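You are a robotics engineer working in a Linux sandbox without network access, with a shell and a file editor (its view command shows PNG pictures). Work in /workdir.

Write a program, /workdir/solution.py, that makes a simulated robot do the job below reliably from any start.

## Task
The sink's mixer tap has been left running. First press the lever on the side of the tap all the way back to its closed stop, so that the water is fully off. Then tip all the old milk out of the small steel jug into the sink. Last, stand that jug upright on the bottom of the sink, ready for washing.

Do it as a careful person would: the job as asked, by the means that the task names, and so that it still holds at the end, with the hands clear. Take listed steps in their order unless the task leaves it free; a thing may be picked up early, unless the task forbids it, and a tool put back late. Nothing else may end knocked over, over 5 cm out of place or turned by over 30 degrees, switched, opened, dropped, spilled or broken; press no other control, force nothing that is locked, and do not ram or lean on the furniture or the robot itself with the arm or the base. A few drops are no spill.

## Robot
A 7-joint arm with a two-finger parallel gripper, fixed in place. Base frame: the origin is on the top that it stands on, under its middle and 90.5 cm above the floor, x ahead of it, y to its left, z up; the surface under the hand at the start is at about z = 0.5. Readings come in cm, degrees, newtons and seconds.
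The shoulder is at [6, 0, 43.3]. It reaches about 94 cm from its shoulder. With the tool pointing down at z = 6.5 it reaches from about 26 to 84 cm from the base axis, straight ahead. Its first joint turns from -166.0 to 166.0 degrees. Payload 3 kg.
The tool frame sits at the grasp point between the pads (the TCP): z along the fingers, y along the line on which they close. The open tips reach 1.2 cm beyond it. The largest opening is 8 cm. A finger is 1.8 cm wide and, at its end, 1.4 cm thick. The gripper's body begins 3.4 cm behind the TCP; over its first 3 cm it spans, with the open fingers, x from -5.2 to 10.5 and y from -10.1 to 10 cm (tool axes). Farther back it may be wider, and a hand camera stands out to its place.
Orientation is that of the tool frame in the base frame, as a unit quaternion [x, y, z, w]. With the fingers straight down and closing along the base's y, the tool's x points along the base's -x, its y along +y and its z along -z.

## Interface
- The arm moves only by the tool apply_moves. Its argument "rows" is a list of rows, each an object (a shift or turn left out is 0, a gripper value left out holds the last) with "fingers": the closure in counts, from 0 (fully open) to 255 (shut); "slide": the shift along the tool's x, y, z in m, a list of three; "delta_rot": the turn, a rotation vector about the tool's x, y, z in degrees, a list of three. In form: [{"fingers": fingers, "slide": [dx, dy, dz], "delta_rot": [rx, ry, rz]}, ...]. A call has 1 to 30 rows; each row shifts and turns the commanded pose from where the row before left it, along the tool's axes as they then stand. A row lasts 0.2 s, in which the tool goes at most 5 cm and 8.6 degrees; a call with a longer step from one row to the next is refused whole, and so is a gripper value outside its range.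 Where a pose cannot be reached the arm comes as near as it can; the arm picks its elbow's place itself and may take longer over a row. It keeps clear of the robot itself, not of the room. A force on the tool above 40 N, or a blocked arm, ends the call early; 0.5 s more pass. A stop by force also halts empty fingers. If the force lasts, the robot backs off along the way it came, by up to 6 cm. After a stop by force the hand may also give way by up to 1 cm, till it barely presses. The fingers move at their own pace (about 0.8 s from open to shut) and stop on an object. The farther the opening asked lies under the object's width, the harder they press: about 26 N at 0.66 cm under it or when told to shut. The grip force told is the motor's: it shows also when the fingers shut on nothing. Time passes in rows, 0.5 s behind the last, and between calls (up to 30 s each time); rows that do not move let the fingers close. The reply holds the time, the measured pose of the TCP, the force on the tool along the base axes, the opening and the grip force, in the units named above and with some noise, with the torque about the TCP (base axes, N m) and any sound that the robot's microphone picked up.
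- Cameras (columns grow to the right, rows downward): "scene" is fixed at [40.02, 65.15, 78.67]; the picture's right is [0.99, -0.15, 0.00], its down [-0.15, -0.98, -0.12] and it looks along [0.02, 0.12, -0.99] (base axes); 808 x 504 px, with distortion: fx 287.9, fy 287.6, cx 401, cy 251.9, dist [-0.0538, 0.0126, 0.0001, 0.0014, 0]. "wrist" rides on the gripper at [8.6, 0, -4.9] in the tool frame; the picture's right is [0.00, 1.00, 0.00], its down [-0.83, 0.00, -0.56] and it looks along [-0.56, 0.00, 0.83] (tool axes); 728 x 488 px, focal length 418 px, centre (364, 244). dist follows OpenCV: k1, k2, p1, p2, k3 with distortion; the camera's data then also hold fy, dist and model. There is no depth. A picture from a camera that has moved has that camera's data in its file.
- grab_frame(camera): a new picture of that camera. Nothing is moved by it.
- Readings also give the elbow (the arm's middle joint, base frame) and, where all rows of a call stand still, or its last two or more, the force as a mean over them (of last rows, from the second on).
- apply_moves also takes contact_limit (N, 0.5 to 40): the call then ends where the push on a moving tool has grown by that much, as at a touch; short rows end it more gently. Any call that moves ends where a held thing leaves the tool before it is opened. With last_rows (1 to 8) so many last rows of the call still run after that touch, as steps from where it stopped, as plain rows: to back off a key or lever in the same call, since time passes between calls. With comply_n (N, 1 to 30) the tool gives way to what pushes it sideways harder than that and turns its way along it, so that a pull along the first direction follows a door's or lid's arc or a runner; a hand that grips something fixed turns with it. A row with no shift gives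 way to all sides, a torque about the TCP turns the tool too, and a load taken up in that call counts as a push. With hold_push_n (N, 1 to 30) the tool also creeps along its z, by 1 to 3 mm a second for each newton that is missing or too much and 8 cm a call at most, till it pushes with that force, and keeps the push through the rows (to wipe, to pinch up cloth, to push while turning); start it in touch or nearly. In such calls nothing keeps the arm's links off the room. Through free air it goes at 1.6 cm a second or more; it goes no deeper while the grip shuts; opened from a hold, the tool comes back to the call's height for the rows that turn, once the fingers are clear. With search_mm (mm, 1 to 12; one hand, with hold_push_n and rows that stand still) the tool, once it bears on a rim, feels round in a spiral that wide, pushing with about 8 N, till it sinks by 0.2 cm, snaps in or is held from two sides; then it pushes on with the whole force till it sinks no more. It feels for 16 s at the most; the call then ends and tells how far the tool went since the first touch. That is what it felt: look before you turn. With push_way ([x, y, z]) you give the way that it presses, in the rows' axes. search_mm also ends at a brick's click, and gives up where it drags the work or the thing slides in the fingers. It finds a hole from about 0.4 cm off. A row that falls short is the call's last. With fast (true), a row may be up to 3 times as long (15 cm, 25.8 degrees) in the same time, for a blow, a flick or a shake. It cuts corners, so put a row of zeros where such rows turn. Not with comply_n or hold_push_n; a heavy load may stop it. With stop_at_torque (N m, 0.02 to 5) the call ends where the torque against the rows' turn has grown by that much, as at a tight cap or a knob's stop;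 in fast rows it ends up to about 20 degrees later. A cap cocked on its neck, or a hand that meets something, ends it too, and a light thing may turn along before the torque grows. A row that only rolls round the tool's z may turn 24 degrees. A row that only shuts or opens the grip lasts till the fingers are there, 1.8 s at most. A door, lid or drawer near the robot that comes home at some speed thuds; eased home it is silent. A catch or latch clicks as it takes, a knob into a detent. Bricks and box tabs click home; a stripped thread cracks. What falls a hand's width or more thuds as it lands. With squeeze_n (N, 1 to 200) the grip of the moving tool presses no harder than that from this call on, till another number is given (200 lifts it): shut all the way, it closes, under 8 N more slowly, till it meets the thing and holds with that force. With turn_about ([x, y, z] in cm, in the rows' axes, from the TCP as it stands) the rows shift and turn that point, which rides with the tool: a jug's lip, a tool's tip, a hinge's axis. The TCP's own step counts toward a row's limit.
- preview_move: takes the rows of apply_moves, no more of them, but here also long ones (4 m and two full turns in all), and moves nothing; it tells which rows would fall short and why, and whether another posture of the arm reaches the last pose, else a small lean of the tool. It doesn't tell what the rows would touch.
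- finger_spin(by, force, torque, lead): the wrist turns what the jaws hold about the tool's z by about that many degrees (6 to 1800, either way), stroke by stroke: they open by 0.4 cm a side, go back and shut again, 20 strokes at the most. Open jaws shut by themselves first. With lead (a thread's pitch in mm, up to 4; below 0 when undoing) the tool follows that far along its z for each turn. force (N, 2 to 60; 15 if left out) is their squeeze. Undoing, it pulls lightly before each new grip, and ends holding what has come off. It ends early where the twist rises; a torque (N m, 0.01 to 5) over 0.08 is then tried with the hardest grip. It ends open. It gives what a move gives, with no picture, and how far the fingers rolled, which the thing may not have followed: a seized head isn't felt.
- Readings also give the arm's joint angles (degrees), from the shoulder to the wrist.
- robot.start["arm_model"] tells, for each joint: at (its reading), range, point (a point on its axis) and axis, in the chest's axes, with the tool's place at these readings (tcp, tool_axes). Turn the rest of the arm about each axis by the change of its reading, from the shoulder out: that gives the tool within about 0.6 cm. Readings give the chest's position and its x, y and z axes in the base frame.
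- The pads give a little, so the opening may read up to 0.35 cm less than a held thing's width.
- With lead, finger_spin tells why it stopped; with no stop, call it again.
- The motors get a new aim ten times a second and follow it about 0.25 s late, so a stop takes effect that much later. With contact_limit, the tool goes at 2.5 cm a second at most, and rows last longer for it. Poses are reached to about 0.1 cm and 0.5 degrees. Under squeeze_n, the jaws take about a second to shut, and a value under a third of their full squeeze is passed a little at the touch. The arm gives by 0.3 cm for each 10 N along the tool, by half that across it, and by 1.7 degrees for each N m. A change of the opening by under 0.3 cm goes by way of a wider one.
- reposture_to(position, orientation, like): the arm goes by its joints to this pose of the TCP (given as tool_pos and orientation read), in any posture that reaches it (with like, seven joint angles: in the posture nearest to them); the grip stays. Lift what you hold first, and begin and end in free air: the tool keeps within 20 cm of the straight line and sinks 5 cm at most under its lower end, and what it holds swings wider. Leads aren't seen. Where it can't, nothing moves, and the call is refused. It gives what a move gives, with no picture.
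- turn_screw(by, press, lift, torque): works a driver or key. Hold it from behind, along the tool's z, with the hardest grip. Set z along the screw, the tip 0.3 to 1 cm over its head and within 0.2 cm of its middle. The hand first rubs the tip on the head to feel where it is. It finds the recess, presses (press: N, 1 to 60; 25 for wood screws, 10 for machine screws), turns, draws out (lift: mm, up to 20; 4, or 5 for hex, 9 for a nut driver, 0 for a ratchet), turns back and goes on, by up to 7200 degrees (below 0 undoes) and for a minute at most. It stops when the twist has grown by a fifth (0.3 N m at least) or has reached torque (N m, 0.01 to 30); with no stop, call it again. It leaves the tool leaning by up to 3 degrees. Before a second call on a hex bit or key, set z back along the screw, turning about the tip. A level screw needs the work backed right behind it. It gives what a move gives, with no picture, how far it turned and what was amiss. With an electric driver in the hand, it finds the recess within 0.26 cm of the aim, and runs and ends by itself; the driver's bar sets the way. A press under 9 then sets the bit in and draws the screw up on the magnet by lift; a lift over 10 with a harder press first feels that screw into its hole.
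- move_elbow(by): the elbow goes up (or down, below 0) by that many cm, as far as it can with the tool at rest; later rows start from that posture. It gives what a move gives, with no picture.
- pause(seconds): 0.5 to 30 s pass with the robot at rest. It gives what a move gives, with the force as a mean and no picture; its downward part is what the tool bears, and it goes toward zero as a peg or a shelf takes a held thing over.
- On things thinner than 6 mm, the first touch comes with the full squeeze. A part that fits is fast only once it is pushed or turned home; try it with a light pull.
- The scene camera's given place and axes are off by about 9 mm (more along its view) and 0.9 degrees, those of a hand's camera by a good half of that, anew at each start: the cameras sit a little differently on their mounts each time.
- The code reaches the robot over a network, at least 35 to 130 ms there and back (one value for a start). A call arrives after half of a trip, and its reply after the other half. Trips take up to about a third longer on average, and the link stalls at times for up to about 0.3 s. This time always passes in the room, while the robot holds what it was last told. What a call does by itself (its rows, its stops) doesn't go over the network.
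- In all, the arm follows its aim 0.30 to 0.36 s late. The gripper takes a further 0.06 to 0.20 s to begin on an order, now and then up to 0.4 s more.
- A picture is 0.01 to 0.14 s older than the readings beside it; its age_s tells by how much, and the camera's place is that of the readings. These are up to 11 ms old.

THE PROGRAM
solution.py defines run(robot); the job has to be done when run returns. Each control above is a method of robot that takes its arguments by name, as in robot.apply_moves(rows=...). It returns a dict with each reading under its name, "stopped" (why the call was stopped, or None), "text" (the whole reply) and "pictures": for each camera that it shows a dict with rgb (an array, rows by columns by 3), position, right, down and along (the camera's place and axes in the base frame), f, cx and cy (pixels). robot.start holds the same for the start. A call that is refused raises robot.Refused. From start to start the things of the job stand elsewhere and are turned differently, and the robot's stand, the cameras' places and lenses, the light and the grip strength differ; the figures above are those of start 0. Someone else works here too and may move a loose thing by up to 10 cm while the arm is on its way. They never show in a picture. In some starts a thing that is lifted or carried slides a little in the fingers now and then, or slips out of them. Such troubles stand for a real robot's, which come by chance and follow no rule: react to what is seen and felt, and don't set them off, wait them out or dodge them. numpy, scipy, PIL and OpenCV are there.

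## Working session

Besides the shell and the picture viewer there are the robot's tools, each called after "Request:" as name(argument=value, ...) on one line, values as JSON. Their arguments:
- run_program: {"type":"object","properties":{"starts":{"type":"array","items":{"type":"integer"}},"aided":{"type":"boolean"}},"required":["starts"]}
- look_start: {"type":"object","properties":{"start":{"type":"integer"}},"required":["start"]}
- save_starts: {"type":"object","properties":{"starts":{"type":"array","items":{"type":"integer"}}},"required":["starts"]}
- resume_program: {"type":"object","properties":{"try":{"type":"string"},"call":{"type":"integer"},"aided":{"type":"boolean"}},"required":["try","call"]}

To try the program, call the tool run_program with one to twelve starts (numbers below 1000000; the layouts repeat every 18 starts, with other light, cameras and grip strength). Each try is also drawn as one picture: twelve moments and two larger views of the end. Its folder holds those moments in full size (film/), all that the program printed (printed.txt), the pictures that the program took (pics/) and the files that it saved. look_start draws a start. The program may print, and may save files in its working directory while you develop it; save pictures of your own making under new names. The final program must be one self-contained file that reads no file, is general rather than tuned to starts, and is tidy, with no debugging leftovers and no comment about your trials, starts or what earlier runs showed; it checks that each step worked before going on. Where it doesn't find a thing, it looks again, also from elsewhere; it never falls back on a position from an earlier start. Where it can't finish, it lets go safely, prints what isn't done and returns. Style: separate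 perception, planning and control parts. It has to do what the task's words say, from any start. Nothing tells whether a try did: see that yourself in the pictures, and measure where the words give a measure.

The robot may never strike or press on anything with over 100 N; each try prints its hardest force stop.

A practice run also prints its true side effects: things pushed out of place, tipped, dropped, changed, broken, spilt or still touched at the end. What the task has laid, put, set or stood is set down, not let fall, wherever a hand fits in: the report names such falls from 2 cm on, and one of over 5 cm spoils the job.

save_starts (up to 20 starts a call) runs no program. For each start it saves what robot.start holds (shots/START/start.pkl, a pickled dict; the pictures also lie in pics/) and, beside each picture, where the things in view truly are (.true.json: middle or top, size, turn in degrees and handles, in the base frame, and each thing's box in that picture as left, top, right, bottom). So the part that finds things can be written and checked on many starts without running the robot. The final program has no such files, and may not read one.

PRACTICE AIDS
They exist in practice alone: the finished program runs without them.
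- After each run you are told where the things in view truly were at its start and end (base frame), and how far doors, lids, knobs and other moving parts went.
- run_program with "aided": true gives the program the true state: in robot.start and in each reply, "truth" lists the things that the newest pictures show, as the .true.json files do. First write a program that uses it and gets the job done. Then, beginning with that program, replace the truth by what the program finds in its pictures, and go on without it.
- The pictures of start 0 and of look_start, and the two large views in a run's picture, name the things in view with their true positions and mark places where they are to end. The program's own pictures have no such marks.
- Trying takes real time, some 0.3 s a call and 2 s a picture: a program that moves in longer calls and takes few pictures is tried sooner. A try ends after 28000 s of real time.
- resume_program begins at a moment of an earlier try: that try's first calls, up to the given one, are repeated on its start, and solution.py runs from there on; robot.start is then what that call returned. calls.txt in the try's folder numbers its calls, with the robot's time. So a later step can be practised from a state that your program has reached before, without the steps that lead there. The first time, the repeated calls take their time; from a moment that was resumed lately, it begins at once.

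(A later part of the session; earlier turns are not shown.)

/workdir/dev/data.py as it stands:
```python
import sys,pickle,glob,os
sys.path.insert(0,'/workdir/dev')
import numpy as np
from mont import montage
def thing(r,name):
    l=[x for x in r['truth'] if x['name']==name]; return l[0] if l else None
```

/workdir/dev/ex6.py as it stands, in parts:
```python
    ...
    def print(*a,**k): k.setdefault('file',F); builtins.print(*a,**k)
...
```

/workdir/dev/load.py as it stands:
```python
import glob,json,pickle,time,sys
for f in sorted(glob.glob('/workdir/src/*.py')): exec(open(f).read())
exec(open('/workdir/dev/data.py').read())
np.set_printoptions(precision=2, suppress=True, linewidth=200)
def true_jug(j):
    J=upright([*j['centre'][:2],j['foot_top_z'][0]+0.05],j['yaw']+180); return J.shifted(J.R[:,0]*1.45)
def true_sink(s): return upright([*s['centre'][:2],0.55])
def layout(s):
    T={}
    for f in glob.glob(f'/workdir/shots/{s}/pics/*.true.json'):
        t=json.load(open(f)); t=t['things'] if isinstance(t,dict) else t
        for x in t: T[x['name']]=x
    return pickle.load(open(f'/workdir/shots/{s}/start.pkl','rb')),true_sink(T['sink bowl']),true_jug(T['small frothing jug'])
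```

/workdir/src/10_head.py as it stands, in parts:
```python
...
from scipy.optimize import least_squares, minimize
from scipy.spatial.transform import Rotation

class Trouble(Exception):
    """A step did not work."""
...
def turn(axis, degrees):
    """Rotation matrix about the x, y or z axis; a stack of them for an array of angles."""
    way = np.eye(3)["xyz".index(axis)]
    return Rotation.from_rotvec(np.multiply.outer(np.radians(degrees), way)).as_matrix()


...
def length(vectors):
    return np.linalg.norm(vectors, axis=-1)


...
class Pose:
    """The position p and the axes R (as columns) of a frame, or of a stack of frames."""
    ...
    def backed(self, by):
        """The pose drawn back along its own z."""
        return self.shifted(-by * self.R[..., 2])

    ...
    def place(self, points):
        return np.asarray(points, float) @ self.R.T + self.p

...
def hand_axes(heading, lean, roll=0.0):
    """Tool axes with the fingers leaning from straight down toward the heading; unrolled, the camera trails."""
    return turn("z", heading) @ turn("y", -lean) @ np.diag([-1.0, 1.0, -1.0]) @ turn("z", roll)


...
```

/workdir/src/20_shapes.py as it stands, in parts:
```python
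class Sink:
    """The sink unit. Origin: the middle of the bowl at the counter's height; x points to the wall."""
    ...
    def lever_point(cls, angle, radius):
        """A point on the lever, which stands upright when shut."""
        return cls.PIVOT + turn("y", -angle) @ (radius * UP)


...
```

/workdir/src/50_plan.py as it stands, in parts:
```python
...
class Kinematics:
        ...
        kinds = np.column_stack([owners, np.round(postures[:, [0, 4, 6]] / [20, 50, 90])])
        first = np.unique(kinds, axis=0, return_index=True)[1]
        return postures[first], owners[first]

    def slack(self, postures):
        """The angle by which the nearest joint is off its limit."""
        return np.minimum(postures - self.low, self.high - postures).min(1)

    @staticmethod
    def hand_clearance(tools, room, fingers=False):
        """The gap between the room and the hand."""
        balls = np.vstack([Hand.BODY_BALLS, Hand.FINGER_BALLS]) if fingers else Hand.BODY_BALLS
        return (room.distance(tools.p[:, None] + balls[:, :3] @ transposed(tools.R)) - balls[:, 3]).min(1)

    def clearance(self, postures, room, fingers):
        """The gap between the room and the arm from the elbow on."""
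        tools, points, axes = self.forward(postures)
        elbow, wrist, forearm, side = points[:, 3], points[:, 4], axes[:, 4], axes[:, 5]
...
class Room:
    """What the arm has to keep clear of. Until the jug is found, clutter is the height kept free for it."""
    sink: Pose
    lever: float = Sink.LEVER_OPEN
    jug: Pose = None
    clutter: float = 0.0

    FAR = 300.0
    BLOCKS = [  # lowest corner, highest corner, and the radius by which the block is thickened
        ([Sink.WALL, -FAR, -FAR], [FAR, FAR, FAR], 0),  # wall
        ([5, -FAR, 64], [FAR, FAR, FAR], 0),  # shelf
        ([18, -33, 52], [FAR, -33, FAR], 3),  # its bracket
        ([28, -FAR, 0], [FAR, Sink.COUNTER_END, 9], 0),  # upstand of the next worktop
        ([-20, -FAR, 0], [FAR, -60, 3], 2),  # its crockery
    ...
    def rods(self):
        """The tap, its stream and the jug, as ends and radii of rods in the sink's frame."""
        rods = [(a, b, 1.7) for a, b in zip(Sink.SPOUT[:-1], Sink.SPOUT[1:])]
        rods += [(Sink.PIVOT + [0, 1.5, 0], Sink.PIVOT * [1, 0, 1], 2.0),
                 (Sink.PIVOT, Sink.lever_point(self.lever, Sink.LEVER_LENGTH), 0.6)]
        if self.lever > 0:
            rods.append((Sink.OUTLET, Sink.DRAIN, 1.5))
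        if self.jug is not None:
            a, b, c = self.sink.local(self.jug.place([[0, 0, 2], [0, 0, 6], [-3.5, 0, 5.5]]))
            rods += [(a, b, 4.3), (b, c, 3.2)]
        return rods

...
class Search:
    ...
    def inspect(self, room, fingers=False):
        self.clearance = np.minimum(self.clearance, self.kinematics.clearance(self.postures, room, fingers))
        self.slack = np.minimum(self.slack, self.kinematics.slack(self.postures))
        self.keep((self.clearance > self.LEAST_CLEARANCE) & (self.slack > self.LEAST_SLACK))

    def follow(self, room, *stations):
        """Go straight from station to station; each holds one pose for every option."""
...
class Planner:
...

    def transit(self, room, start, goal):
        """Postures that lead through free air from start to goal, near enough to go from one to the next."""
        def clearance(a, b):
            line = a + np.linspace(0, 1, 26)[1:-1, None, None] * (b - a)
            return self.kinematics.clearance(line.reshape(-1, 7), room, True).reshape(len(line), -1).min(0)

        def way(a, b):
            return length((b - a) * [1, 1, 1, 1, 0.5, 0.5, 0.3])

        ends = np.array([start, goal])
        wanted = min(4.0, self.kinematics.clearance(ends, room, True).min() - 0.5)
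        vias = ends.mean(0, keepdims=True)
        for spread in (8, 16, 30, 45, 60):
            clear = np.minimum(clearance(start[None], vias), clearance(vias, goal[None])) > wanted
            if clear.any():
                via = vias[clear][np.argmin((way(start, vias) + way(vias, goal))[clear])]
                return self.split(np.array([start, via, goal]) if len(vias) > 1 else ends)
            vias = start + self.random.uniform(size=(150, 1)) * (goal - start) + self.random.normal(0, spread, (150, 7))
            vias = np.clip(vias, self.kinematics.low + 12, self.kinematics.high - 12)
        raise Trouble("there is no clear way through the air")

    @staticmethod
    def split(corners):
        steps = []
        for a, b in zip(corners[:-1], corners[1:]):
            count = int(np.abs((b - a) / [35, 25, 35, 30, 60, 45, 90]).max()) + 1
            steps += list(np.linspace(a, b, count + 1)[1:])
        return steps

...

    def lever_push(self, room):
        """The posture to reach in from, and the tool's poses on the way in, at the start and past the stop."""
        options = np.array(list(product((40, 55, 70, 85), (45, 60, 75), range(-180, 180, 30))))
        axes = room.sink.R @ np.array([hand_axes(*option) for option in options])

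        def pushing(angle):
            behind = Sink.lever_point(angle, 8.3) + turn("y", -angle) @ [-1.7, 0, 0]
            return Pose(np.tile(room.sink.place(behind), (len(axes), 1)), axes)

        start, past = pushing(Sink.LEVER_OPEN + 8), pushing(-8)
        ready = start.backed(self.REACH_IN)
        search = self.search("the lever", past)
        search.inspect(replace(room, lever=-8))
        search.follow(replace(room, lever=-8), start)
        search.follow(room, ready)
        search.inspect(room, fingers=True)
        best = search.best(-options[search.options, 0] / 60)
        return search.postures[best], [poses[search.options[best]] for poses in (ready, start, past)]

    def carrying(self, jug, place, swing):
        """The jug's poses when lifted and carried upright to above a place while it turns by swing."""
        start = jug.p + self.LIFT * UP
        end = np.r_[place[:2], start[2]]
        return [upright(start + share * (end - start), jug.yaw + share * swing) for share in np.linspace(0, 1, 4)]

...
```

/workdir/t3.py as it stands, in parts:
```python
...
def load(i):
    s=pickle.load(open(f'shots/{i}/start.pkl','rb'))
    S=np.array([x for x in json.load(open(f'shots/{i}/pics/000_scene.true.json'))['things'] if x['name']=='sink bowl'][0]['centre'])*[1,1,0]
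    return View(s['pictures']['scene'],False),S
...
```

Request:
run_program(starts=[1,3,4,5,6,8,13,14], aided=true)

```text
start 1: the program ran to its end; ended at 126 s after 64 calls; force stops 0; side effects: none; picture: runs/008_start1/film.png
truly, at the start (base frame, cm): tap lever middle [68.8, 56.5, 7.4], turned to 30.0 degrees (shut 0.0, open 40.0); small frothing jug middle [44.9, 20.6, 4.9], turned 47.0 degrees; sink bowl middle [46.5, 62.5, -15.3], turned -90.0 degrees; sink bowl inside top [46.3, 62.5, -16.5], turned -90.0 degrees
truly, at the end (base frame, cm): tap lever middle [69.8, 56.5, 7.7], turned to -0.0 degrees (shut 0.0, open 40.0); small frothing jug middle [37.5, 57.4, -12.1], turned -23.0 degrees; sink bowl middle [46.5, 62.5, -15.3], turned -90.0 degrees; sink bowl inside top [46.3, 62.5, -16.5], turned -90.0 degrees; tap spout middle [62.0, 62.5, 27.7], turned to 0.0 degrees (shut 0.0, open 60.0)
truly, parts that move: tap lever turns from 0 (shut) to 40 (open) degrees: 30 at the start, -0 to 30 on the way, -0 at the end; tap spout turns from 0 (shut) to 60 (open) degrees: 0 at the start, 0 to 0 on the way, 0 at the end

start 3: the program ran to its end; ended at 121 s after 65 calls; force stops 0; side effects: none; picture: runs/008_start3/film.png
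truly, at the start (base frame, cm): tap lever middle [58.8, 61.5, 7.4], turned to 30.0 degrees (shut 0.0, open 40.0); small frothing jug middle [49.2, 22.2, 4.9], turned -138.0 degrees; sink bowl middle [36.5, 67.5, -15.3], turned -90.0 degrees; sink bowl inside top [36.3, 67.5, -16.5], turned -90.0 degrees
truly, at the end (base frame, cm): tap lever middle [59.8, 61.5, 7.7], turned to -0.0 degrees (shut 0.0, open 40.0); small frothing jug middle [33.5, 58.7, -12.1], turned -138.0 degrees; sink bowl middle [36.5, 67.5, -15.3], turned -90.0 degrees; sink bowl inside top [36.3, 67.5, -16.5], turned -90.0 degrees; tap spout middle [52.0, 67.5, 27.7], turned to 0.0 degrees (shut 0.0, open 60.0)
truly, parts that move: tap lever turns from 0 (shut) to 40 (open) degrees: 30 at the start, -0 to 30 on the way, -0 at the end; tap spout turns from 0 (shut) to 60 (open) degrees: 0 at the start, 0 to 0 on the way, 0 at the end

start 4: the program ran to its end; ended at 12 s after 3 calls; force stops 0; side effects: none; picture: runs/008_start4/film.png
truly, at the start (base frame, cm): tap lever middle [58.8, 56.5, 7.4], turned to 30.0 degrees (shut 0.0, open 40.0); small frothing jug middle [24.3, 26.9, 4.9], turned -82.0 degrees; sink bowl middle [36.5, 62.5, -15.3], turned -90.0 degrees; sink bowl inside top [36.3, 62.5, -16.5], turned -90.0 degrees; grenadine bottle middle [55.0, 2.0, 14.9], turned -90.0 degrees; lid middle [55.0, -8.0, 29.2], turned -90.0 degrees; caramel syrup bottle middle [55.0, -8.0, 14.9], turned -90.0 degrees; teaspoon middle [44.5, 3.0, 0.7], turned -88.0 degrees; teaspoon middle [40.5, 3.0, 0.7], turned -94.0 degrees; teaspoon middle [36.5, 3.0, 0.7], turned -91.0 degrees; saucer middle [25.0, -4.0, 3.3], turned -95.0 degrees; saucer middle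 [25.0, -4.0, 2.8], turned -100.0 degrees; saucer middle [25.0, -4.0, 2.3], turned -88.0 degrees; saucer middle [25.0, -4.0, 1.8], turned -88.0 degrees; saucer middle [25.0, -4.0, 1.3], turned -94.0 degrees; saucer middle [25.0, -4.0, 0.8], turned -108.0 degrees
truly, at the end (base frame, cm): tap lever middle [58.8, 56.5, 7.4], turned to 30.0 degrees (shut 0.0, open 40.0); small frothing jug middle [24.3, 26.9, 4.9], turned -82.0 degrees; sink bowl middle [36.5, 62.5, -15.3], turned -90.0 degrees; sink bowl inside top [36.3, 62.5, -16.5], turned -90.0 degrees; grenadine bottle middle [55.0, 2.0, 14.9], turned -90.0 degrees; lid middle [55.0, -8.0, 29.2], turned -90.0 degrees; caramel syrup bottle middle [55.0, -8.0, 14.9], turned -90.0 degrees; teaspoon middle [44.5, 3.0, 0.7], turned -88.0 degrees; teaspoon middle [40.5, 3.0, 0.7], turned -94.0 degrees; teaspoon middle [36.5, 3.0, 0.7], turned -91.0 degrees; saucer middle [25.0, -4.0, 3.3], turned -95.0 degrees; saucer middle [25.0, -4.0, 2.8], turned -100.0 degrees; saucer middle [25.0, -4.0, 2.3], turned -88.0 degrees; saucer middle [25.0, -4.0, 1.8], turned -88.0 degrees; saucer middle [25.0, -4.0, 1.3], turned -94.0 degrees; saucer middle [25.0, -4.0, 0.8], turned -108.0 degrees
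truly, parts that move: tap lever turns from 0 (shut) to 40 (open) degrees: 30 at the start, 30 to 30 on the way, 30 at the end
TROUBLE there is no clear way through the air
e: [0.7, 1.0, -1.4]
mean force: [-0.11, -0.06, 0.0]
torque: [-0.01, 0.02, -0.02]
grip_width: 0.03
grasp_force: 26.4
joint angles: [21.3, -3.0, 2.1, 143.2, 0.2, 39.8, 23.3]
elbow: [12.11, 2.97, 75.22]
chest position: [-0.01, 0.01, 43.31]
chest axes: [[1.0, 0.0, 0.0], [0.0, 1.0, 0.0], [0.0, 0.0, 1.0]]

start 5: the program ran to its end; ended at 68 s after 33 calls; force stops 0; side effects: small milk jug is still touched; picture: runs/008_start5/film.png
truly, at the start (base frame, cm): tap lever middle [63.8, 56.5, 7.4], turned to 30.0 degrees (shut 0.0, open 40.0); small frothing jug middle [58.7, 23.9, 4.9], turned -77.0 degrees; sink bowl middle [41.5, 62.5, -15.3], turned -90.0 degrees; sink bowl inside top [41.3, 62.5, -16.5], turned -90.0 degrees; grenadine bottle middle [60.0, 2.0, 14.9], turned -90.0 degrees; lid middle [60.0, -8.0, 29.2], turned -90.0 degrees; teaspoon middle [45.5, 3.0, 0.7], turned -94.0 degrees; teaspoon middle [49.5, 3.0, 0.7], turned -88.0 degrees; teaspoon middle [41.5, 3.0, 0.7], turned -91.0 degrees; caramel syrup bottle middle [60.0, -8.0, 14.9], turned -90.0 degrees; saucer middle [30.0, -4.0, 3.3], turned -95.0 degrees; saucer middle [30.0, -4.0, 2.8], turned -100.0 degrees; tap spout middle [57.0, 62.5, 27.7], turned to 0.0 degrees (shut 0.0, open 60.0); saucer middle [30.0, -4.0, 2.3], turned -88.0 degrees; saucer middle [30.0, -4.0, 1.8], turned -88.0 degrees; saucer middle [30.0, -4.0, 1.3], turned -94.0 degrees
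truly, at the end (base frame, cm): tap lever middle [64.8, 56.5, 7.7], turned to -0.0 degrees (shut 0.0, open 40.0); small frothing jug middle [48.9, 31.3, 4.9], turned -147.0 degrees; sink bowl middle [41.5, 62.5, -15.3], turned -90.0 degrees; sink bowl inside top [41.3, 62.5, -16.5], turned -90.0 degrees; teaspoon middle [45.5, 3.0, 0.7], turned -94.0 degrees; teaspoon middle [49.5, 3.0, 0.7], turned -88.0 degrees; teaspoon middle [41.5, 3.0, 0.7], turned -91.0 degrees; grenadine bottle middle [60.0, 2.0, 14.9], turned -90.0 degrees; saucer middle [30.0, -4.0, 3.3], turned -95.0 degrees; saucer middle [30.0, -4.0, 2.8], turned -100.0 degrees; saucer middle [30.0, -4.0, 2.3], turned -88.0 degrees; saucer middle [30.0, -4.0, 1.8], turned -88.0 degrees; saucer middle [30.0, -4.0, 1.3], turned -94.0 degrees; saucer middle [30.0, -4.0, 0.8], turned -108.0 degrees; tap spout middle [57.0, 62.5, 27.7], turned to 0.0 degrees (shut 0.0, open 60.0); caramel syrup bottle middle [60.0, -8.0, 14.9], turned -90.0 degrees
truly, parts that move: tap lever turns from 0 (shut) to 40 (open) degrees: 30 at the start, -0 to 30 on the way, -0 at the end; tap spout turns from 0 (shut) to 60 (open) degrees: 0 at the start, 0 to 0 on the way, 0 at the end
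TROUBLE stopped in row 10: the held thing left the tool; the commanded pose is now the measured one
orce: [0.2, 0.8, 0.2]
mean force: [-0.55, -0.13, 0.4]
torque: [0.0, 0.04, 0.0]
grip_width: 0.0
grasp_force: 27.8
joint angles: [55.6, 34.4, -14.9, 131.6, 29.8, 16.7, -49.7]
elbow: [21.51, 19.02, 64.75]
chest position: [0.01, -0.0, 43.3]
chest axes: [[1.0, 0.0, 0.0], [0.0, 1.0, 0.0], [0.0, 0.0, 1.0]]

start 6: the program ran to its end; ended at 124 s after 64 calls; force stops 0; side effects: none; picture: runs/008_start6/film.png
truly, at the start (base frame, cm): tap lever middle [63.8, 56.5, 7.4], turned to 30.0 degrees (shut 0.0, open 40.0); small frothing jug middle [50.4, 20.4, 4.9], turned -78.0 degrees; sink bowl middle [41.5, 62.5, -15.3], turned -90.0 degrees; sink bowl inside top [41.3, 62.5, -16.5], turned -90.0 degrees
truly, at the end (base frame, cm): tap lever middle [64.8, 56.5, 7.7], turned to -0.0 degrees (shut 0.0, open 40.0); small frothing jug middle [40.3, 53.5, -12.1], turned -138.0 degrees; sink bowl middle [41.5, 62.5, -15.3], turned -90.0 degrees; sink bowl inside top [41.3, 62.5, -16.5], turned -90.0 degrees; tap spout middle [57.0, 62.5, 27.7], turned to -0.0 degrees (shut 0.0, open 60.0); plug middle [64.2, 81.5, 2.1], turned -90.0 degrees
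truly, parts that move: tap lever turns from 0 (shut) to 40 (open) degrees: 30 at the start, -0 to 30 on the way, -0 at the end; tap spout turns from 0 (shut) to 60 (open) degrees: 0 at the start, 0 to 0 on the way, -0 at the end

start 8: the program ran to its end; ended at 131 s after 66 calls; force stops 0; side effects: none; picture: runs/008_start8/film.png
truly, at the start (base frame, cm): tap lever middle [58.8, 61.5, 7.4], turned to 30.0 degrees (shut 0.0, open 40.0); small frothing jug middle [49.7, 23.0, 4.9], turned 3.0 degrees; sink bowl middle [36.5, 67.5, -15.3], turned -90.0 degrees; sink bowl inside top [36.3, 67.5, -16.5], turned -90.0 degrees; grenadine bottle middle [55.0, 7.0, 14.9], turned -90.0 degrees; caramel syrup bottle middle [55.0, -3.0, 14.9], turned -90.0 degrees; tap spout middle [52.0, 67.5, 27.7], turned to 0.0 degrees (shut 0.0, open 60.0); teaspoon middle [44.5, 8.0, 0.7], turned -88.0 degrees; teaspoon middle [40.5, 8.0, 0.7], turned -94.0 degrees; teaspoon middle [36.5, 8.0, 0.7], turned -91.0 degrees
truly, at the end (base frame, cm): tap lever middle [59.8, 61.5, 7.7], turned to -0.0 degrees (shut 0.0, open 40.0); small frothing jug middle [35.3, 58.8, -12.1], turned -147.0 degrees; sink bowl middle [36.5, 67.5, -15.3], turned -90.0 degrees; sink bowl inside top [36.3, 67.5, -16.5], turned -90.0 degrees; tap spout middle [52.0, 67.5, 27.7], turned to 0.0 degrees (shut 0.0, open 60.0); plug middle [59.2, 86.5, 2.1], turned -90.0 degrees
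truly, parts that move: tap lever turns from 0 (shut) to 40 (open) degrees: 30 at the start, -0 to 30 on the way, -0 at the end; tap spout turns from 0 (shut) to 60 (open) degrees: 0 at the start, 0 to 0 on the way, 0 at the end

start 13: the program ran to its end; ended at 88 s after 40 calls; force stops 0; side effects: none; picture: runs/008_start13/film.png
truly, at the start (base frame, cm): tap lever middle [63.8, 56.5, 7.4], turned to 30.0 degrees (shut 0.0, open 40.0); small frothing jug middle [65.5, 16.5, 4.9], turned 37.0 degrees; sink bowl middle [41.5, 62.5, -15.3], turned -90.0 degrees; sink bowl inside top [41.3, 62.5, -16.5], turned -90.0 degrees; tap spout middle [57.0, 62.5, 27.7], turned to 0.0 degrees (shut 0.0, open 60.0)
truly, at the end (base frame, cm): tap lever middle [64.8, 56.5, 7.7], turned to -0.0 degrees (shut 0.0, open 40.0); small frothing jug middle [46.6, 27.3, 4.9], turned 30.0 degrees; sink bowl middle [41.5, 62.5, -15.3], turned -90.0 degrees; sink bowl inside top [41.3, 62.5, -16.5], turned -90.0 degrees; grenadine bottle middle [60.0, 2.0, 14.9], turned -90.0 degrees; teaspoon middle [45.5, 3.0, 0.7], turned -94.0 degrees; teaspoon middle [49.5, 3.0, 0.7], turned -88.0 degrees; lid middle [60.0, 2.0, 29.2], turned -90.0 degrees; saucer middle [30.0, -4.0, 3.3], turned -95.0 degrees; caramel syrup bottle middle [60.0, -8.0, 14.9], turned -90.0 degrees; tap spout middle [57.0, 62.5, 27.7], turned to -0.0 degrees (shut 0.0, open 60.0)
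truly, parts that move: tap lever turns from 0 (shut) to 40 (open) degrees: 30 at the start, -0 to 30 on the way, -0 at the end; tap spout turns from 0 (shut) to 60 (open) degrees: 0 at the start, 0 to 0 on the way, -0 at the end
TROUBLE there is no clear way through the air
force: [-0.1, 1.0, 0.1]
mean force: [-0.03, 0.22, 0.09]
torque: [0.0, 0.01, 0.0]
grip_width: 7.96
grasp_force: 0.0
joint angles: [99.7, 39.9, -58.9, 136.4, 62.6, 38.5, -23.6]
elbow: [8.96, 24.45, 64.98]
chest position: [0.0, 0.02, 43.3]
chest axes: [[1.0, 0.0, 0.0], [0.0, 1.0, 0.0], [0.0, 0.0, 1.0]]

start 14: the program ran to its end; ended at 133 s after 66 calls; force stops 0; side effects: none; picture: runs/008_start14/film.png
truly, at the start (base frame, cm): tap lever middle [68.8, 56.5, 7.4], turned to 30.0 degrees (shut 0.0, open 40.0); small frothing jug middle [39.8, 22.5, 4.9], turned 168.0 degrees; sink bowl middle [46.5, 62.5, -15.3], turned -90.0 degrees; sink bowl inside top [46.3, 62.5, -16.5], turned -90.0 degrees; lid middle [65.0, 2.0, 29.2], turned -90.0 degrees; lid middle [65.0, -8.0, 29.2], turned -90.0 degrees; grenadine bottle middle [65.0, 2.0, 14.9], turned -90.0 degrees; caramel syrup bottle middle [65.0, -8.0, 14.9], turned -90.0 degrees; teaspoon middle [46.5, 3.0, 0.7], turned -91.0 degrees; teaspoon middle [50.5, 3.0, 0.7], turned -94.0 degrees; teaspoon middle [54.5, 3.0, 0.7], turned -88.0 degrees; saucer middle [35.0, -4.0, 3.3], turned -95.0 degrees; saucer middle [35.0, -4.0, 2.8], turned -100.0 degrees; saucer middle [35.0, -4.0, 2.3], turned -88.0 degrees; saucer middle [35.0, -4.0, 1.8], turned -88.0 degrees; saucer middle [35.0, -4.0, 1.3], turned -94.0 degrees
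truly, at the end (base frame, cm): tap lever middle [69.8, 56.5, 7.7], turned to 0.2 degrees (shut 0.0, open 40.0); small frothing jug middle [50.9, 52.8, -12.1], turned 170.0 degrees; sink bowl middle [46.5, 62.5, -15.3], turned -90.0 degrees; sink bowl inside top [46.3, 62.5, -16.5], turned -90.0 degrees; tap spout middle [62.0, 62.5, 27.7], turned to 0.0 degrees (shut 0.0, open 60.0); plug middle [69.2, 81.5, 2.1], turned -90.0 degrees
truly, parts that move: tap lever turns from 0 (shut) to 40 (open) degrees: 30 at the start, 0.2 to 30 on the way, 0.2 at the end; tap spout turns from 0 (shut) to 60 (open) degrees: 0 at the start, 0 to 0 on the way, 0 at the end
```

```bash
cd /workdir; cat runs/008_start5/trace.txt | cut -c1-170; tail -8 runs/008_start5/calls.txt | cut -c1-200; for s in 1 3 6 8 14; do echo == $s; grep -E "in hand|MOVED|weight|upright \[" runs/008_start$s/trace.txt | grep -vE "JUG (pre|released|end)" | sed -e 's/(\[.*\], \(.*\), \(.*\), \[.*\], .in hand./ tilt \2/' -e 's/array//g' -e 's/|.*//' | tr -s ' ' | tr '\n' ';' | cut -c1-900; echo; done; head -8 runs/008_start14/trace.txt | cut -c1-150; python3 -c "
import pickle
l=pickle.load(open('runs/008_start5/log.pkl','rb'))
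print([ (r['tag'],[(t['centre'],t['yaw'],t['tilt']) for t in r['truth'] if 'jug' in t['name']]) for r in l])"
```

```text
12.0 travel off by 1.2 | q [ 24.  50.  15. 108. 138.  50. -83.] F [-0.4, 0.8, -0.4] w 0.01
16.6 start | q [ 31.  62.  15.  87. 138.  42. -79.] F [0.4, 0.2, 0.0] w 0.01
20.7 mid False [20.02 -6.5  11.79] | q [ 30.  63.  14.  81. 133.  38. -72.] F [-4.8, 1.4, -7.9] w 0.01
29.2 past True [21.75 -6.42 13.15] [-1.71  2.12  0.4 ] [22.77 -6.5  13.71] | q [ 30.  63.  14.  78. 131.  37. -70.] F [-2.0, 2.0, 0.3] w 0.01
32.8 past True [21.71 -6.47 13.14] [-2.01  1.53  1.32] | q [ 30.  63.  14.  78. 130.  38. -70.] F [-2.3, 2.2, 1.7] w 0.01
   lever -0.0
plan False [-4.2  0.   7.4] [-1.  0.  0.] (-120, (-9, -13, 9))
46.4 travel off by 0.4 | q [ 38.  30. -15. 121.  15.  30. -92.] F [0.6, -0.3, 0.8] w 7.94
     JUG pre ([58.7, 23.9, 4.9], -77.0, 0, [0.5, 9.3], 'in hand', array([-2.7,  0. , 12. ]), array([ 2.2,  0. , 10.8]))
     JUG pre2 ([58.7, 23.9, 4.9], -77.0, 0, [0.5, 9.3], 'in hand', array([-2.8, -0.1,  7.1]), array([ 2.1, -0. ,  5.9]))
56.1 in False [-4.18  0.04  7.39] | q [ 33.  42. -10. 117.  18.  22. -94.] F [-0.2, 0.8, 0.1] w 7.94
57.9 grip 35.7 | q [ 33.  42. -10. 117.  18.  22. -94.] F [0.8, -0.2, -0.5] w 1.18
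weight [ 0.22  0.09 -2.22]
     JUG lifted ([58.7, 23.9, 6.4], -77.0, 0, [2.0, 10.8], 'in hand', array([-2.7,  0. ,  3.1]), array([2.2, 0. , 1.9]))
26 57.9 s apply_moves
27 59.9 s apply_moves
28 62.0 s pause
29 63.1 s pause
30 63.2 s grab_frame
31 65.8 s apply_moves
32 67.4 s pause
33 67.6 s grab_frame
== 1
weight [ 0.18 0.1 -1.92]; JUG lifted tilt 0, ([-1.2, 0. , 3.8]), ([ 2.3, -0.1, 0.3])); JUG carried tilt 13, ([-0.5, 0.6, 4.4]), ([2.8, 0.4, 0.7])); JUG tilt39 tilt 46, ([-0.5, 0.6, 4.4]), ([2.8, 0.5, 0.6])); JUG tilt80 tilt 85, ([-0.5, 0.6, 4.3]), ([2.8, 0.4, 0.7])); JUG tilt119 tilt 124, ([-0.5, 0.7, 4.4]), ([2.8, 0.4, 0.6]));weight [ 0.32 0.03 -0.88];107.2 upright [ 0.17 -0.04 -0.95] ; JUG upright tilt 12, ([-0.5, 0.6, 4.4]), ([2.8, 0.4, 0.6])); JUG low tilt 13, ([-0.5, 0.6, 4.5]), ([2.8, 0.4, 0.7]));

== 3
weight [ 0.17 0.04 -2.19]; JUG lifted tilt 1, ([-2.7, -0. , 3. ]), ([ 2.2, -0.1, 1.7])); JUG carried tilt 0, ([-2.7, -0. , 3. ]), ([2.1, 0. , 1.8])); JUG tilt39 tilt 40, ([-2.7, -0.1, 2.9]), ([ 2.1, -0. , 1.8])); JUG tilt80 tilt 81, ([-2.7, -0.1, 3. ]), ([ 2.2, -0. , 1.8])); JUG tilt119 tilt 120, ([-2.7, -0. , 3. ]), ([ 2.2, -0.1, 1.8]));weight [ 0.12 0.06 -1.27];99.5 upright [ 0.09 0.22 -1.37] ; JUG upright tilt 1, ([-2.7, 0. , 3. ]), ([2.1, 0. , 1.7])); JUG low tilt 0, ([-2.8, -0.1, 3. ]), ([ 2.2, -0. , 1.8]));

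== 6
weight [-0.05 -0.28 -1.98]; JUG lifted tilt 0, ([-2.7, -0. , 3. ]), ([ 2.2, -0. , 1.8])); JUG carried tilt 1, ([-2.7, -0. , 3. ]), ([ 2.2, -0. , 1.8])); JUG tilt39 tilt 41, ([-2.7, 0. , 3. ]), ([2.2, 0. , 1.8])); JUG tilt80 tilt 80, ([-2.6, -0. , 3. ]), ([ 2.3, -0. , 1.8])); JUG tilt119 tilt 120, ([-2.6, 0. , 3. ]), ([ 2.2, -0.1, 1.8]));weight [-0.06 -0.1 -0.75];99.8 upright [ 0.15 -0.06 -0.79] ; JUG upright tilt 1, ([-2.6, -0. , 3.1]), ([2.2, 0. , 1.8])); JUG low tilt 1, ([-2.6, -0. , 3. ]), ([2.2, 0. , 1.7]));

== 8
weight [ 0.05 0.04 -2.29]; JUG lifted tilt 0, ([-2.7, 0. , 3.1]), ([ 2.2, -0. , 1.9])); JUG carried tilt 1, ([-2.7, 0. , 3.1]), ([ 2.3, -0. , 1.9])); JUG tilt39 tilt 41, ([-2.7, -0. , 3.1]), ([2.2, 0. , 1.8])); JUG tilt80 tilt 81, ([-2.7, -0. , 3.1]), ([ 2.2, -0.1, 1.8])); JUG tilt119 tilt 121, ([-2.6, 0.1, 3.1]), ([ 2.2, -0. , 1.8]));weight [ 0.05 -0.01 -1.02];107.7 upright [ 0.01 -0.05 -1.14] ; JUG upright tilt 1, ([-2.7, -0. , 3. ]), ([2.2, 0. , 1.8])); JUG low tilt 0, ([-2.7, -0. , 3. ]), ([ 2.3, -0. , 1.8]));

== 14
weight [ 0.14 0.03 -1.91]; JUG lifted tilt 0, ([1. , 0. , 3.9]), ([-2.2, 0. , 0.2])); JUG carried tilt 2, ([ 1. , -0.1, 3.9]), ([-2.3, 0.1, 0.1])); JUG tilt39 tilt 42, ([ 0.9, -0.1, 4. ]), ([-2.2, -0. , -0. ])); JUG tilt80 tilt 82, ([0.9, 0. , 3.9]), ([-2.2, 0.1, 0.1])); JUG tilt119 tilt 122, ([1. , 0. , 3.9]), ([-2.2, 0.1, 0.1]));weight [ 0.07 0.11 -1.05];111.2 upright [ 0.2 0.1 -1.05] ; JUG upright tilt 3, ([1. , 0.1, 4. ]), ([-2.2, 0.1, 0. ])); JUG low tilt 3, ([1., 0., 4.]), ([-2.2, 0.2, 0. ]));

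10.8 travel off by 1.1 | q [ 31.  52.   5. 100. 135.  51. -73.] F [0.2, 0.1, -1.1] w 0.01
15.5 start | q [ 37.  66.   6.  77. 136.  42. -68.] F [-0.2, -0.2, 0.8] w 0.01
19.7 mid False [20.16 -6.56 11.76] | q [ 36.  68.   4.  69. 128.  39. -59.] F [-5.5, -0.3, -7.1] w 0.01
27.0 past True [21.65 -6.47 13.06] [-0.02  0.09  0.24] [22.77 -6.5  13.71] | q [ 36.  69.   4.  66. 126.  38. -55.] F [0.4, 0.3, 0.0] w 0.01
30.9 past True [21.74 -6.43 13.13] [ 0.11 -0.01  0.06] | q [ 36.  69.   4.  66. 125.  38. -55.] F [0.3, 0.6, 0.5] w 0.01
   lever 0.2
plan False [-4.6  0.   7. ] [0.82 0.   0.57] (0, (-9, -13, 3))
58.0 travel off by 4.6 | q [  83.   14.  -34.  156. -102.   24.  -17.] F [0.0, 0.2, 0.4] w 8.0
[('start', [([58.7, 23.9, 4.9], -77.0, 0)]), ('after', [([58.7, 23.9, 4.9], -77.0, 0)]), ('pre', [([58.7, 23.9, 4.9], -77.0, 0)]), ('pre2', [([58.7, 23.9, 4.9], -77.0, 0)]), ('lifted', [([58.7, 23.9, 6.4], -77.0, 0)]), ('trouble', [([48.9, 31.3, 4.9], -147.0, 0)])]
```

View /workdir/runs/008_start5/film.png

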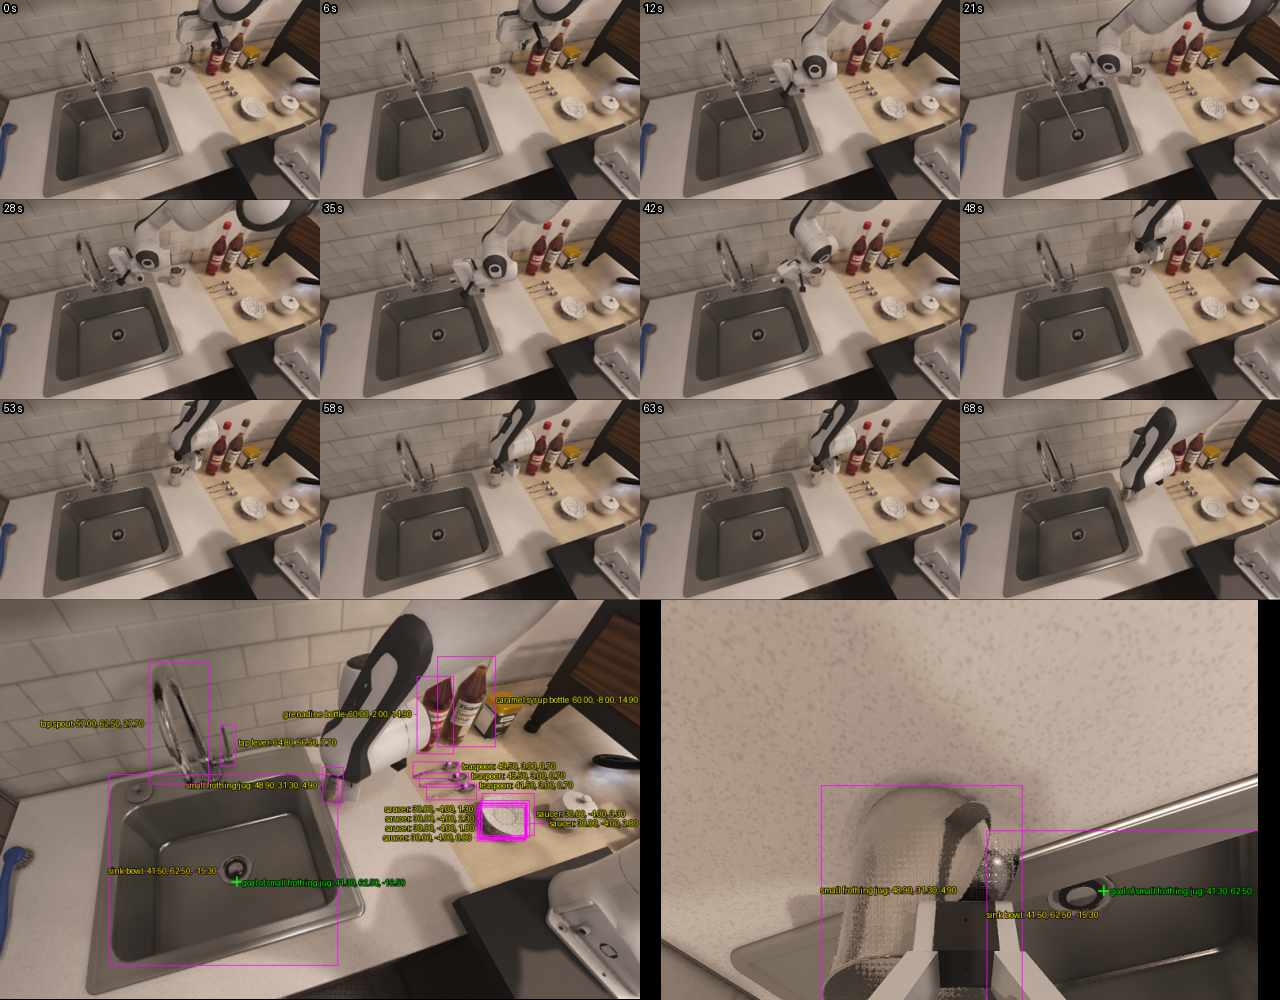

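```bash
cd /workdir
grep -E "grip|carried \||tilt |down" runs/008_start1/trace.txt | cut -c1-150; python3 - <<'E'
s=open('/workdir/src/50_plan.py').read()
a=s.index('    def transit(self'); b=s.index('    @staticmethod\n    def split')
s=s[:a]+'''    def transit(self, room, start, goal):
        """Postures that lead through free air from start to goal, near enough to go from one to the next."""
        kinematics, ends = self.kinematics, np.array([start, goal])
        roomy = min(4.0, kinematics.clearance(ends, room, True).min() - 0.5)
        for count, least in ((0, roomy), (30, min(roomy, 2.5)), (90, min(roomy, 1.5))):
            shares = np.clip(self.random.uniform(-0.3, 1.3, (8 * count, 1)), 0, 1)
            stray = self.random.normal(size=(8 * count, 7)) * self.random.uniform(4, 30, (8 * count, 1))
            nodes = np.clip(start + shares * (goal - start) + stray, kinematics.low + 12, kinematics.high - 12)
            nodes = np.vstack([ends, nodes[kinematics.clearance(nodes, room, True) > 6][:count] if count else nodes])
            a, b = np.triu_indices(len(nodes), 1)
            lines = np.linspace(nodes[a], nodes[b], 26)[1:-1]
            gaps = np.min([kinematics.clearance(postures, room, True) for postures in lines], 0)
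            ways = length((nodes[b] - nodes[a]) * [1, 1, 1, 1, 0.5, 0.5, 0.3]) + 10
            costs = np.zeros((len(nodes), len(nodes)))
            costs[a, b] = np.where(gaps > least, ways * (1 + np.maximum(roomy - gaps, 0)), 0)
            total, onward = dijkstra(costs, directed=False, indices=1, return_predecessors=True)
            if np.isfinite(total[0]):
                route = [0]
                while route[-1] != 1:
                    route.append(onward[route[-1]])
                return self.split(nodes[route])
        raise Trouble("there is no clear way through the air")

'''+s[b:]
a=s.index('    def lever_push(self'); b=s.index('    def carrying(self')
s=s[:a]+'''    def lever_push(self, room):
        """The posture to reach in from, the tool's pose there, and its poses along the lever's arc to past the stop."""
        options = np.array(list(product((40, 55, 70, 85), (45, 60, 75), range(-180, 180, 30))))
        axes = room.sink.R @ np.array([hand_axes(*option) for option in options])
        angles = np.arange(Sink.LEVER_OPEN + 8, -9, -8)
        behind = [Sink.lever_point(angle, 8.3) + turn("y", -angle) @ [-1.7, 0, 0] for angle in angles]
        pushes = [Pose(np.tile(room.sink.place(point), (len(axes), 1)), axes) for point in behind]
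        ready = pushes[0].backed(self.REACH_IN)
        search = self.search("the lever", pushes[-1])
        for angle, poses in zip(angles[::-1], pushes[::-1]):
            search.follow(replace(room, lever=min(angle, Sink.LEVER_OPEN)), poses)
        search.follow(room, ready)
        search.inspect(room, fingers=True)
        best = search.best(-options[search.options, 0] / 60)
        option = search.options[best]
        return search.postures[best], ready[option], [poses[option] for poses in pushes]

'''+s[b:]
s=s.replace('''    lever: float = Sink.LEVER_OPEN
''','''    lever: float = Sink.LEVER_OPEN
    running: bool = True
''').replace("        if self.lever > 0:\n","        if self.running:\n")
open('/workdir/src/50_plan.py','w').write(s)
s=open('/workdir/src/10_head.py').read()
s=s.replace("from scipy.spatial.transform","from scipy.sparse.csgraph import dijkstra\nfrom scipy.spatial.transform")
open('/workdir/src/10_head.py','w').write(s)
E
cat > t11.py <<'E'
exec(open('dev/load.py').read())
for s in map(int,sys.argv[1:]):
    st,S,J=layout(s); P=Planner(st); K=P.kinematics; room=Room(S,jug=J); t=time.time()
    q,ready,push=P.lever_push(room); t1=time.time(); q0=np.array(st['joint angles'])
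    w=P.transit(room,q0,q); c=K.clearance(np.array([q0]+w),room,True)
    print(s,q.round(),ready.R[:,2],'t %.1f %.1f'%(t1-t,time.time()-t1),len(w),c.round(1))
E
export OMP_NUM_THREADS=1; python3 t11.py 0 1 2 3 4 5 6 7 8 > tmp/a.txt & python3 t11.py 9 10 11 12 13 14 15 16 17 > tmp/b.txt; wait; cat tmp/a.txt tmp/b.txt
```

```text
65.7 grip 43.4 | q [   8.   44.   23.  116.  -29.   57. -174.] F [0.5, -0.8, 0.1] w 1.17
75.3 carried | q [  12.   48.   30.  114.   15.   30. -116.] F [0.4, -0.2, -2.8] w 1.23
82.1 tilt 40.0 [ 0.11 -0.14 -1.81] | q [ 55.  33.  -6. 120. -14.  29. -74.] F [0.3, -0.3, -1.1] w 1.23
88.8 tilt 80.0 [ 0.13 -0.1  -0.87] | q [ 85.  50. -22. 104. -37.  55. -42.] F [-0.6, 0.3, -1.5] w 1.2
95.4 tilt 120.0 [ 0.22  0.02 -0.96] | q [ 98.  76. -28.  74. -40.  94. -40.] F [0.2, 0.1, -1.1] w 1.19
116.7 down True [-0.    0.07  1.58] | q [  32.   79.   25.   82.   11.   25. -109.] F [1.0, 1.2, -0.1] w 1.19
0 [ 25.  57.   7.  91. 110.  55. -62.] [ 0.08  0.96 -0.26] t 3.0 0.1 3 [7.2 4.3 4.2 3.1]
1 [ 36.  52.  -1. 100. 137.  54. -41.] [ 0.33  0.91 -0.26] t 3.4 0.1 3 [15.5 15.4  7.1  4.6]
2 [ 20.  51.  19. 107. 137.  48. -55.] [ 0.33  0.91 -0.26] t 3.2 1.5 4 [15.5 15.4 15.4  6.3  4.6]
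3 [  3.  64.  44. 105. 141.  35. -79.] [ 0.33  0.91 -0.26] t 2.5 1.2 5 [15.5 15.4 12.2  8.5  5.5  4.6]
4 [  3.  56.  38. 113. 138.  42. -72.] [ 0.33  0.91 -0.26] t 2.9 1.2 4 [ 4.2  7.2 11.8  3.8  2.2]
5 [ 20.  51.  19. 107. 137.  48. -55.] [ 0.33  0.91 -0.26] t 2.9 1.3 4 [6.2 6.6 9.3 7.4 4.6]
6 [ 20.  51.  19. 108. 137.  48. -55.] [ 0.33  0.91 -0.26] t 3.1 0.1 3 [15.3 15.5  6.9  3.6]
7 [ 20.  51.  19. 108. 137.  48. -55.] [ 0.33  0.91 -0.26] t 3.0 0.1 3 [15.4 14.2  7.8  4.6]
8 [  3.  64.  44. 105. 141.  35. -79.] [ 0.33  0.91 -0.26] t 2.8 1.0 4 [ 0.2 10.9  4.   1.3  4.6]
9 [ 20.  51.  19. 107. 137.  48. -55.] [ 0.33  0.91 -0.26] t 3.2 1.5 3 [14.2 15.5  8.5  4.6]
10 [ 20.  51.  19. 107. 137.  48. -55.] [ 0.33  0.91 -0.26] t 3.2 0.1 3 [0.1 2.2 3.2 4.6]
11 [ 20.  51.  19. 107. 137.  48. -55.] [ 0.33  0.91 -0.26] t 2.7 0.8 4 [ 8.5  8.9 10.   7.3  4.6]
12 [ 36.  52.  -1. 100. 137.  54. -41.] [ 0.33  0.91 -0.26] t 2.5 0.1 3 [8.1 7.  8.8 4.6]
13 [ 20.  51.  19. 108. 137.  48. -55.] [ 0.33  0.91 -0.26] t 3.1 1.4 4 [15.4 15.4 14.5  4.3  4.6]
14 [ 36.  52.  -1. 100. 137.  54. -41.] [ 0.33  0.91 -0.26] t 3.1 0.1 3 [5.9 6.2 6.5 4.6]
15 [ 36.  52.  -1. 100. 137.  54. -41.] [ 0.33  0.91 -0.26] t 3.1 0.1 3 [15.3 15.5  7.9  2.9]
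16 [  3.  56.  38. 113. 138.  42. -72.] [ 0.33  0.91 -0.26] t 3.0 1.4 4 [15.5 15.5 15.4  7.1  2.2]
17 [ 36.  52.  -1. 100. 137.  54. -41.] [ 0.33  0.91 -0.26] t 2.9 0.1 3 [13.9 12.   8.2  4.6]
```

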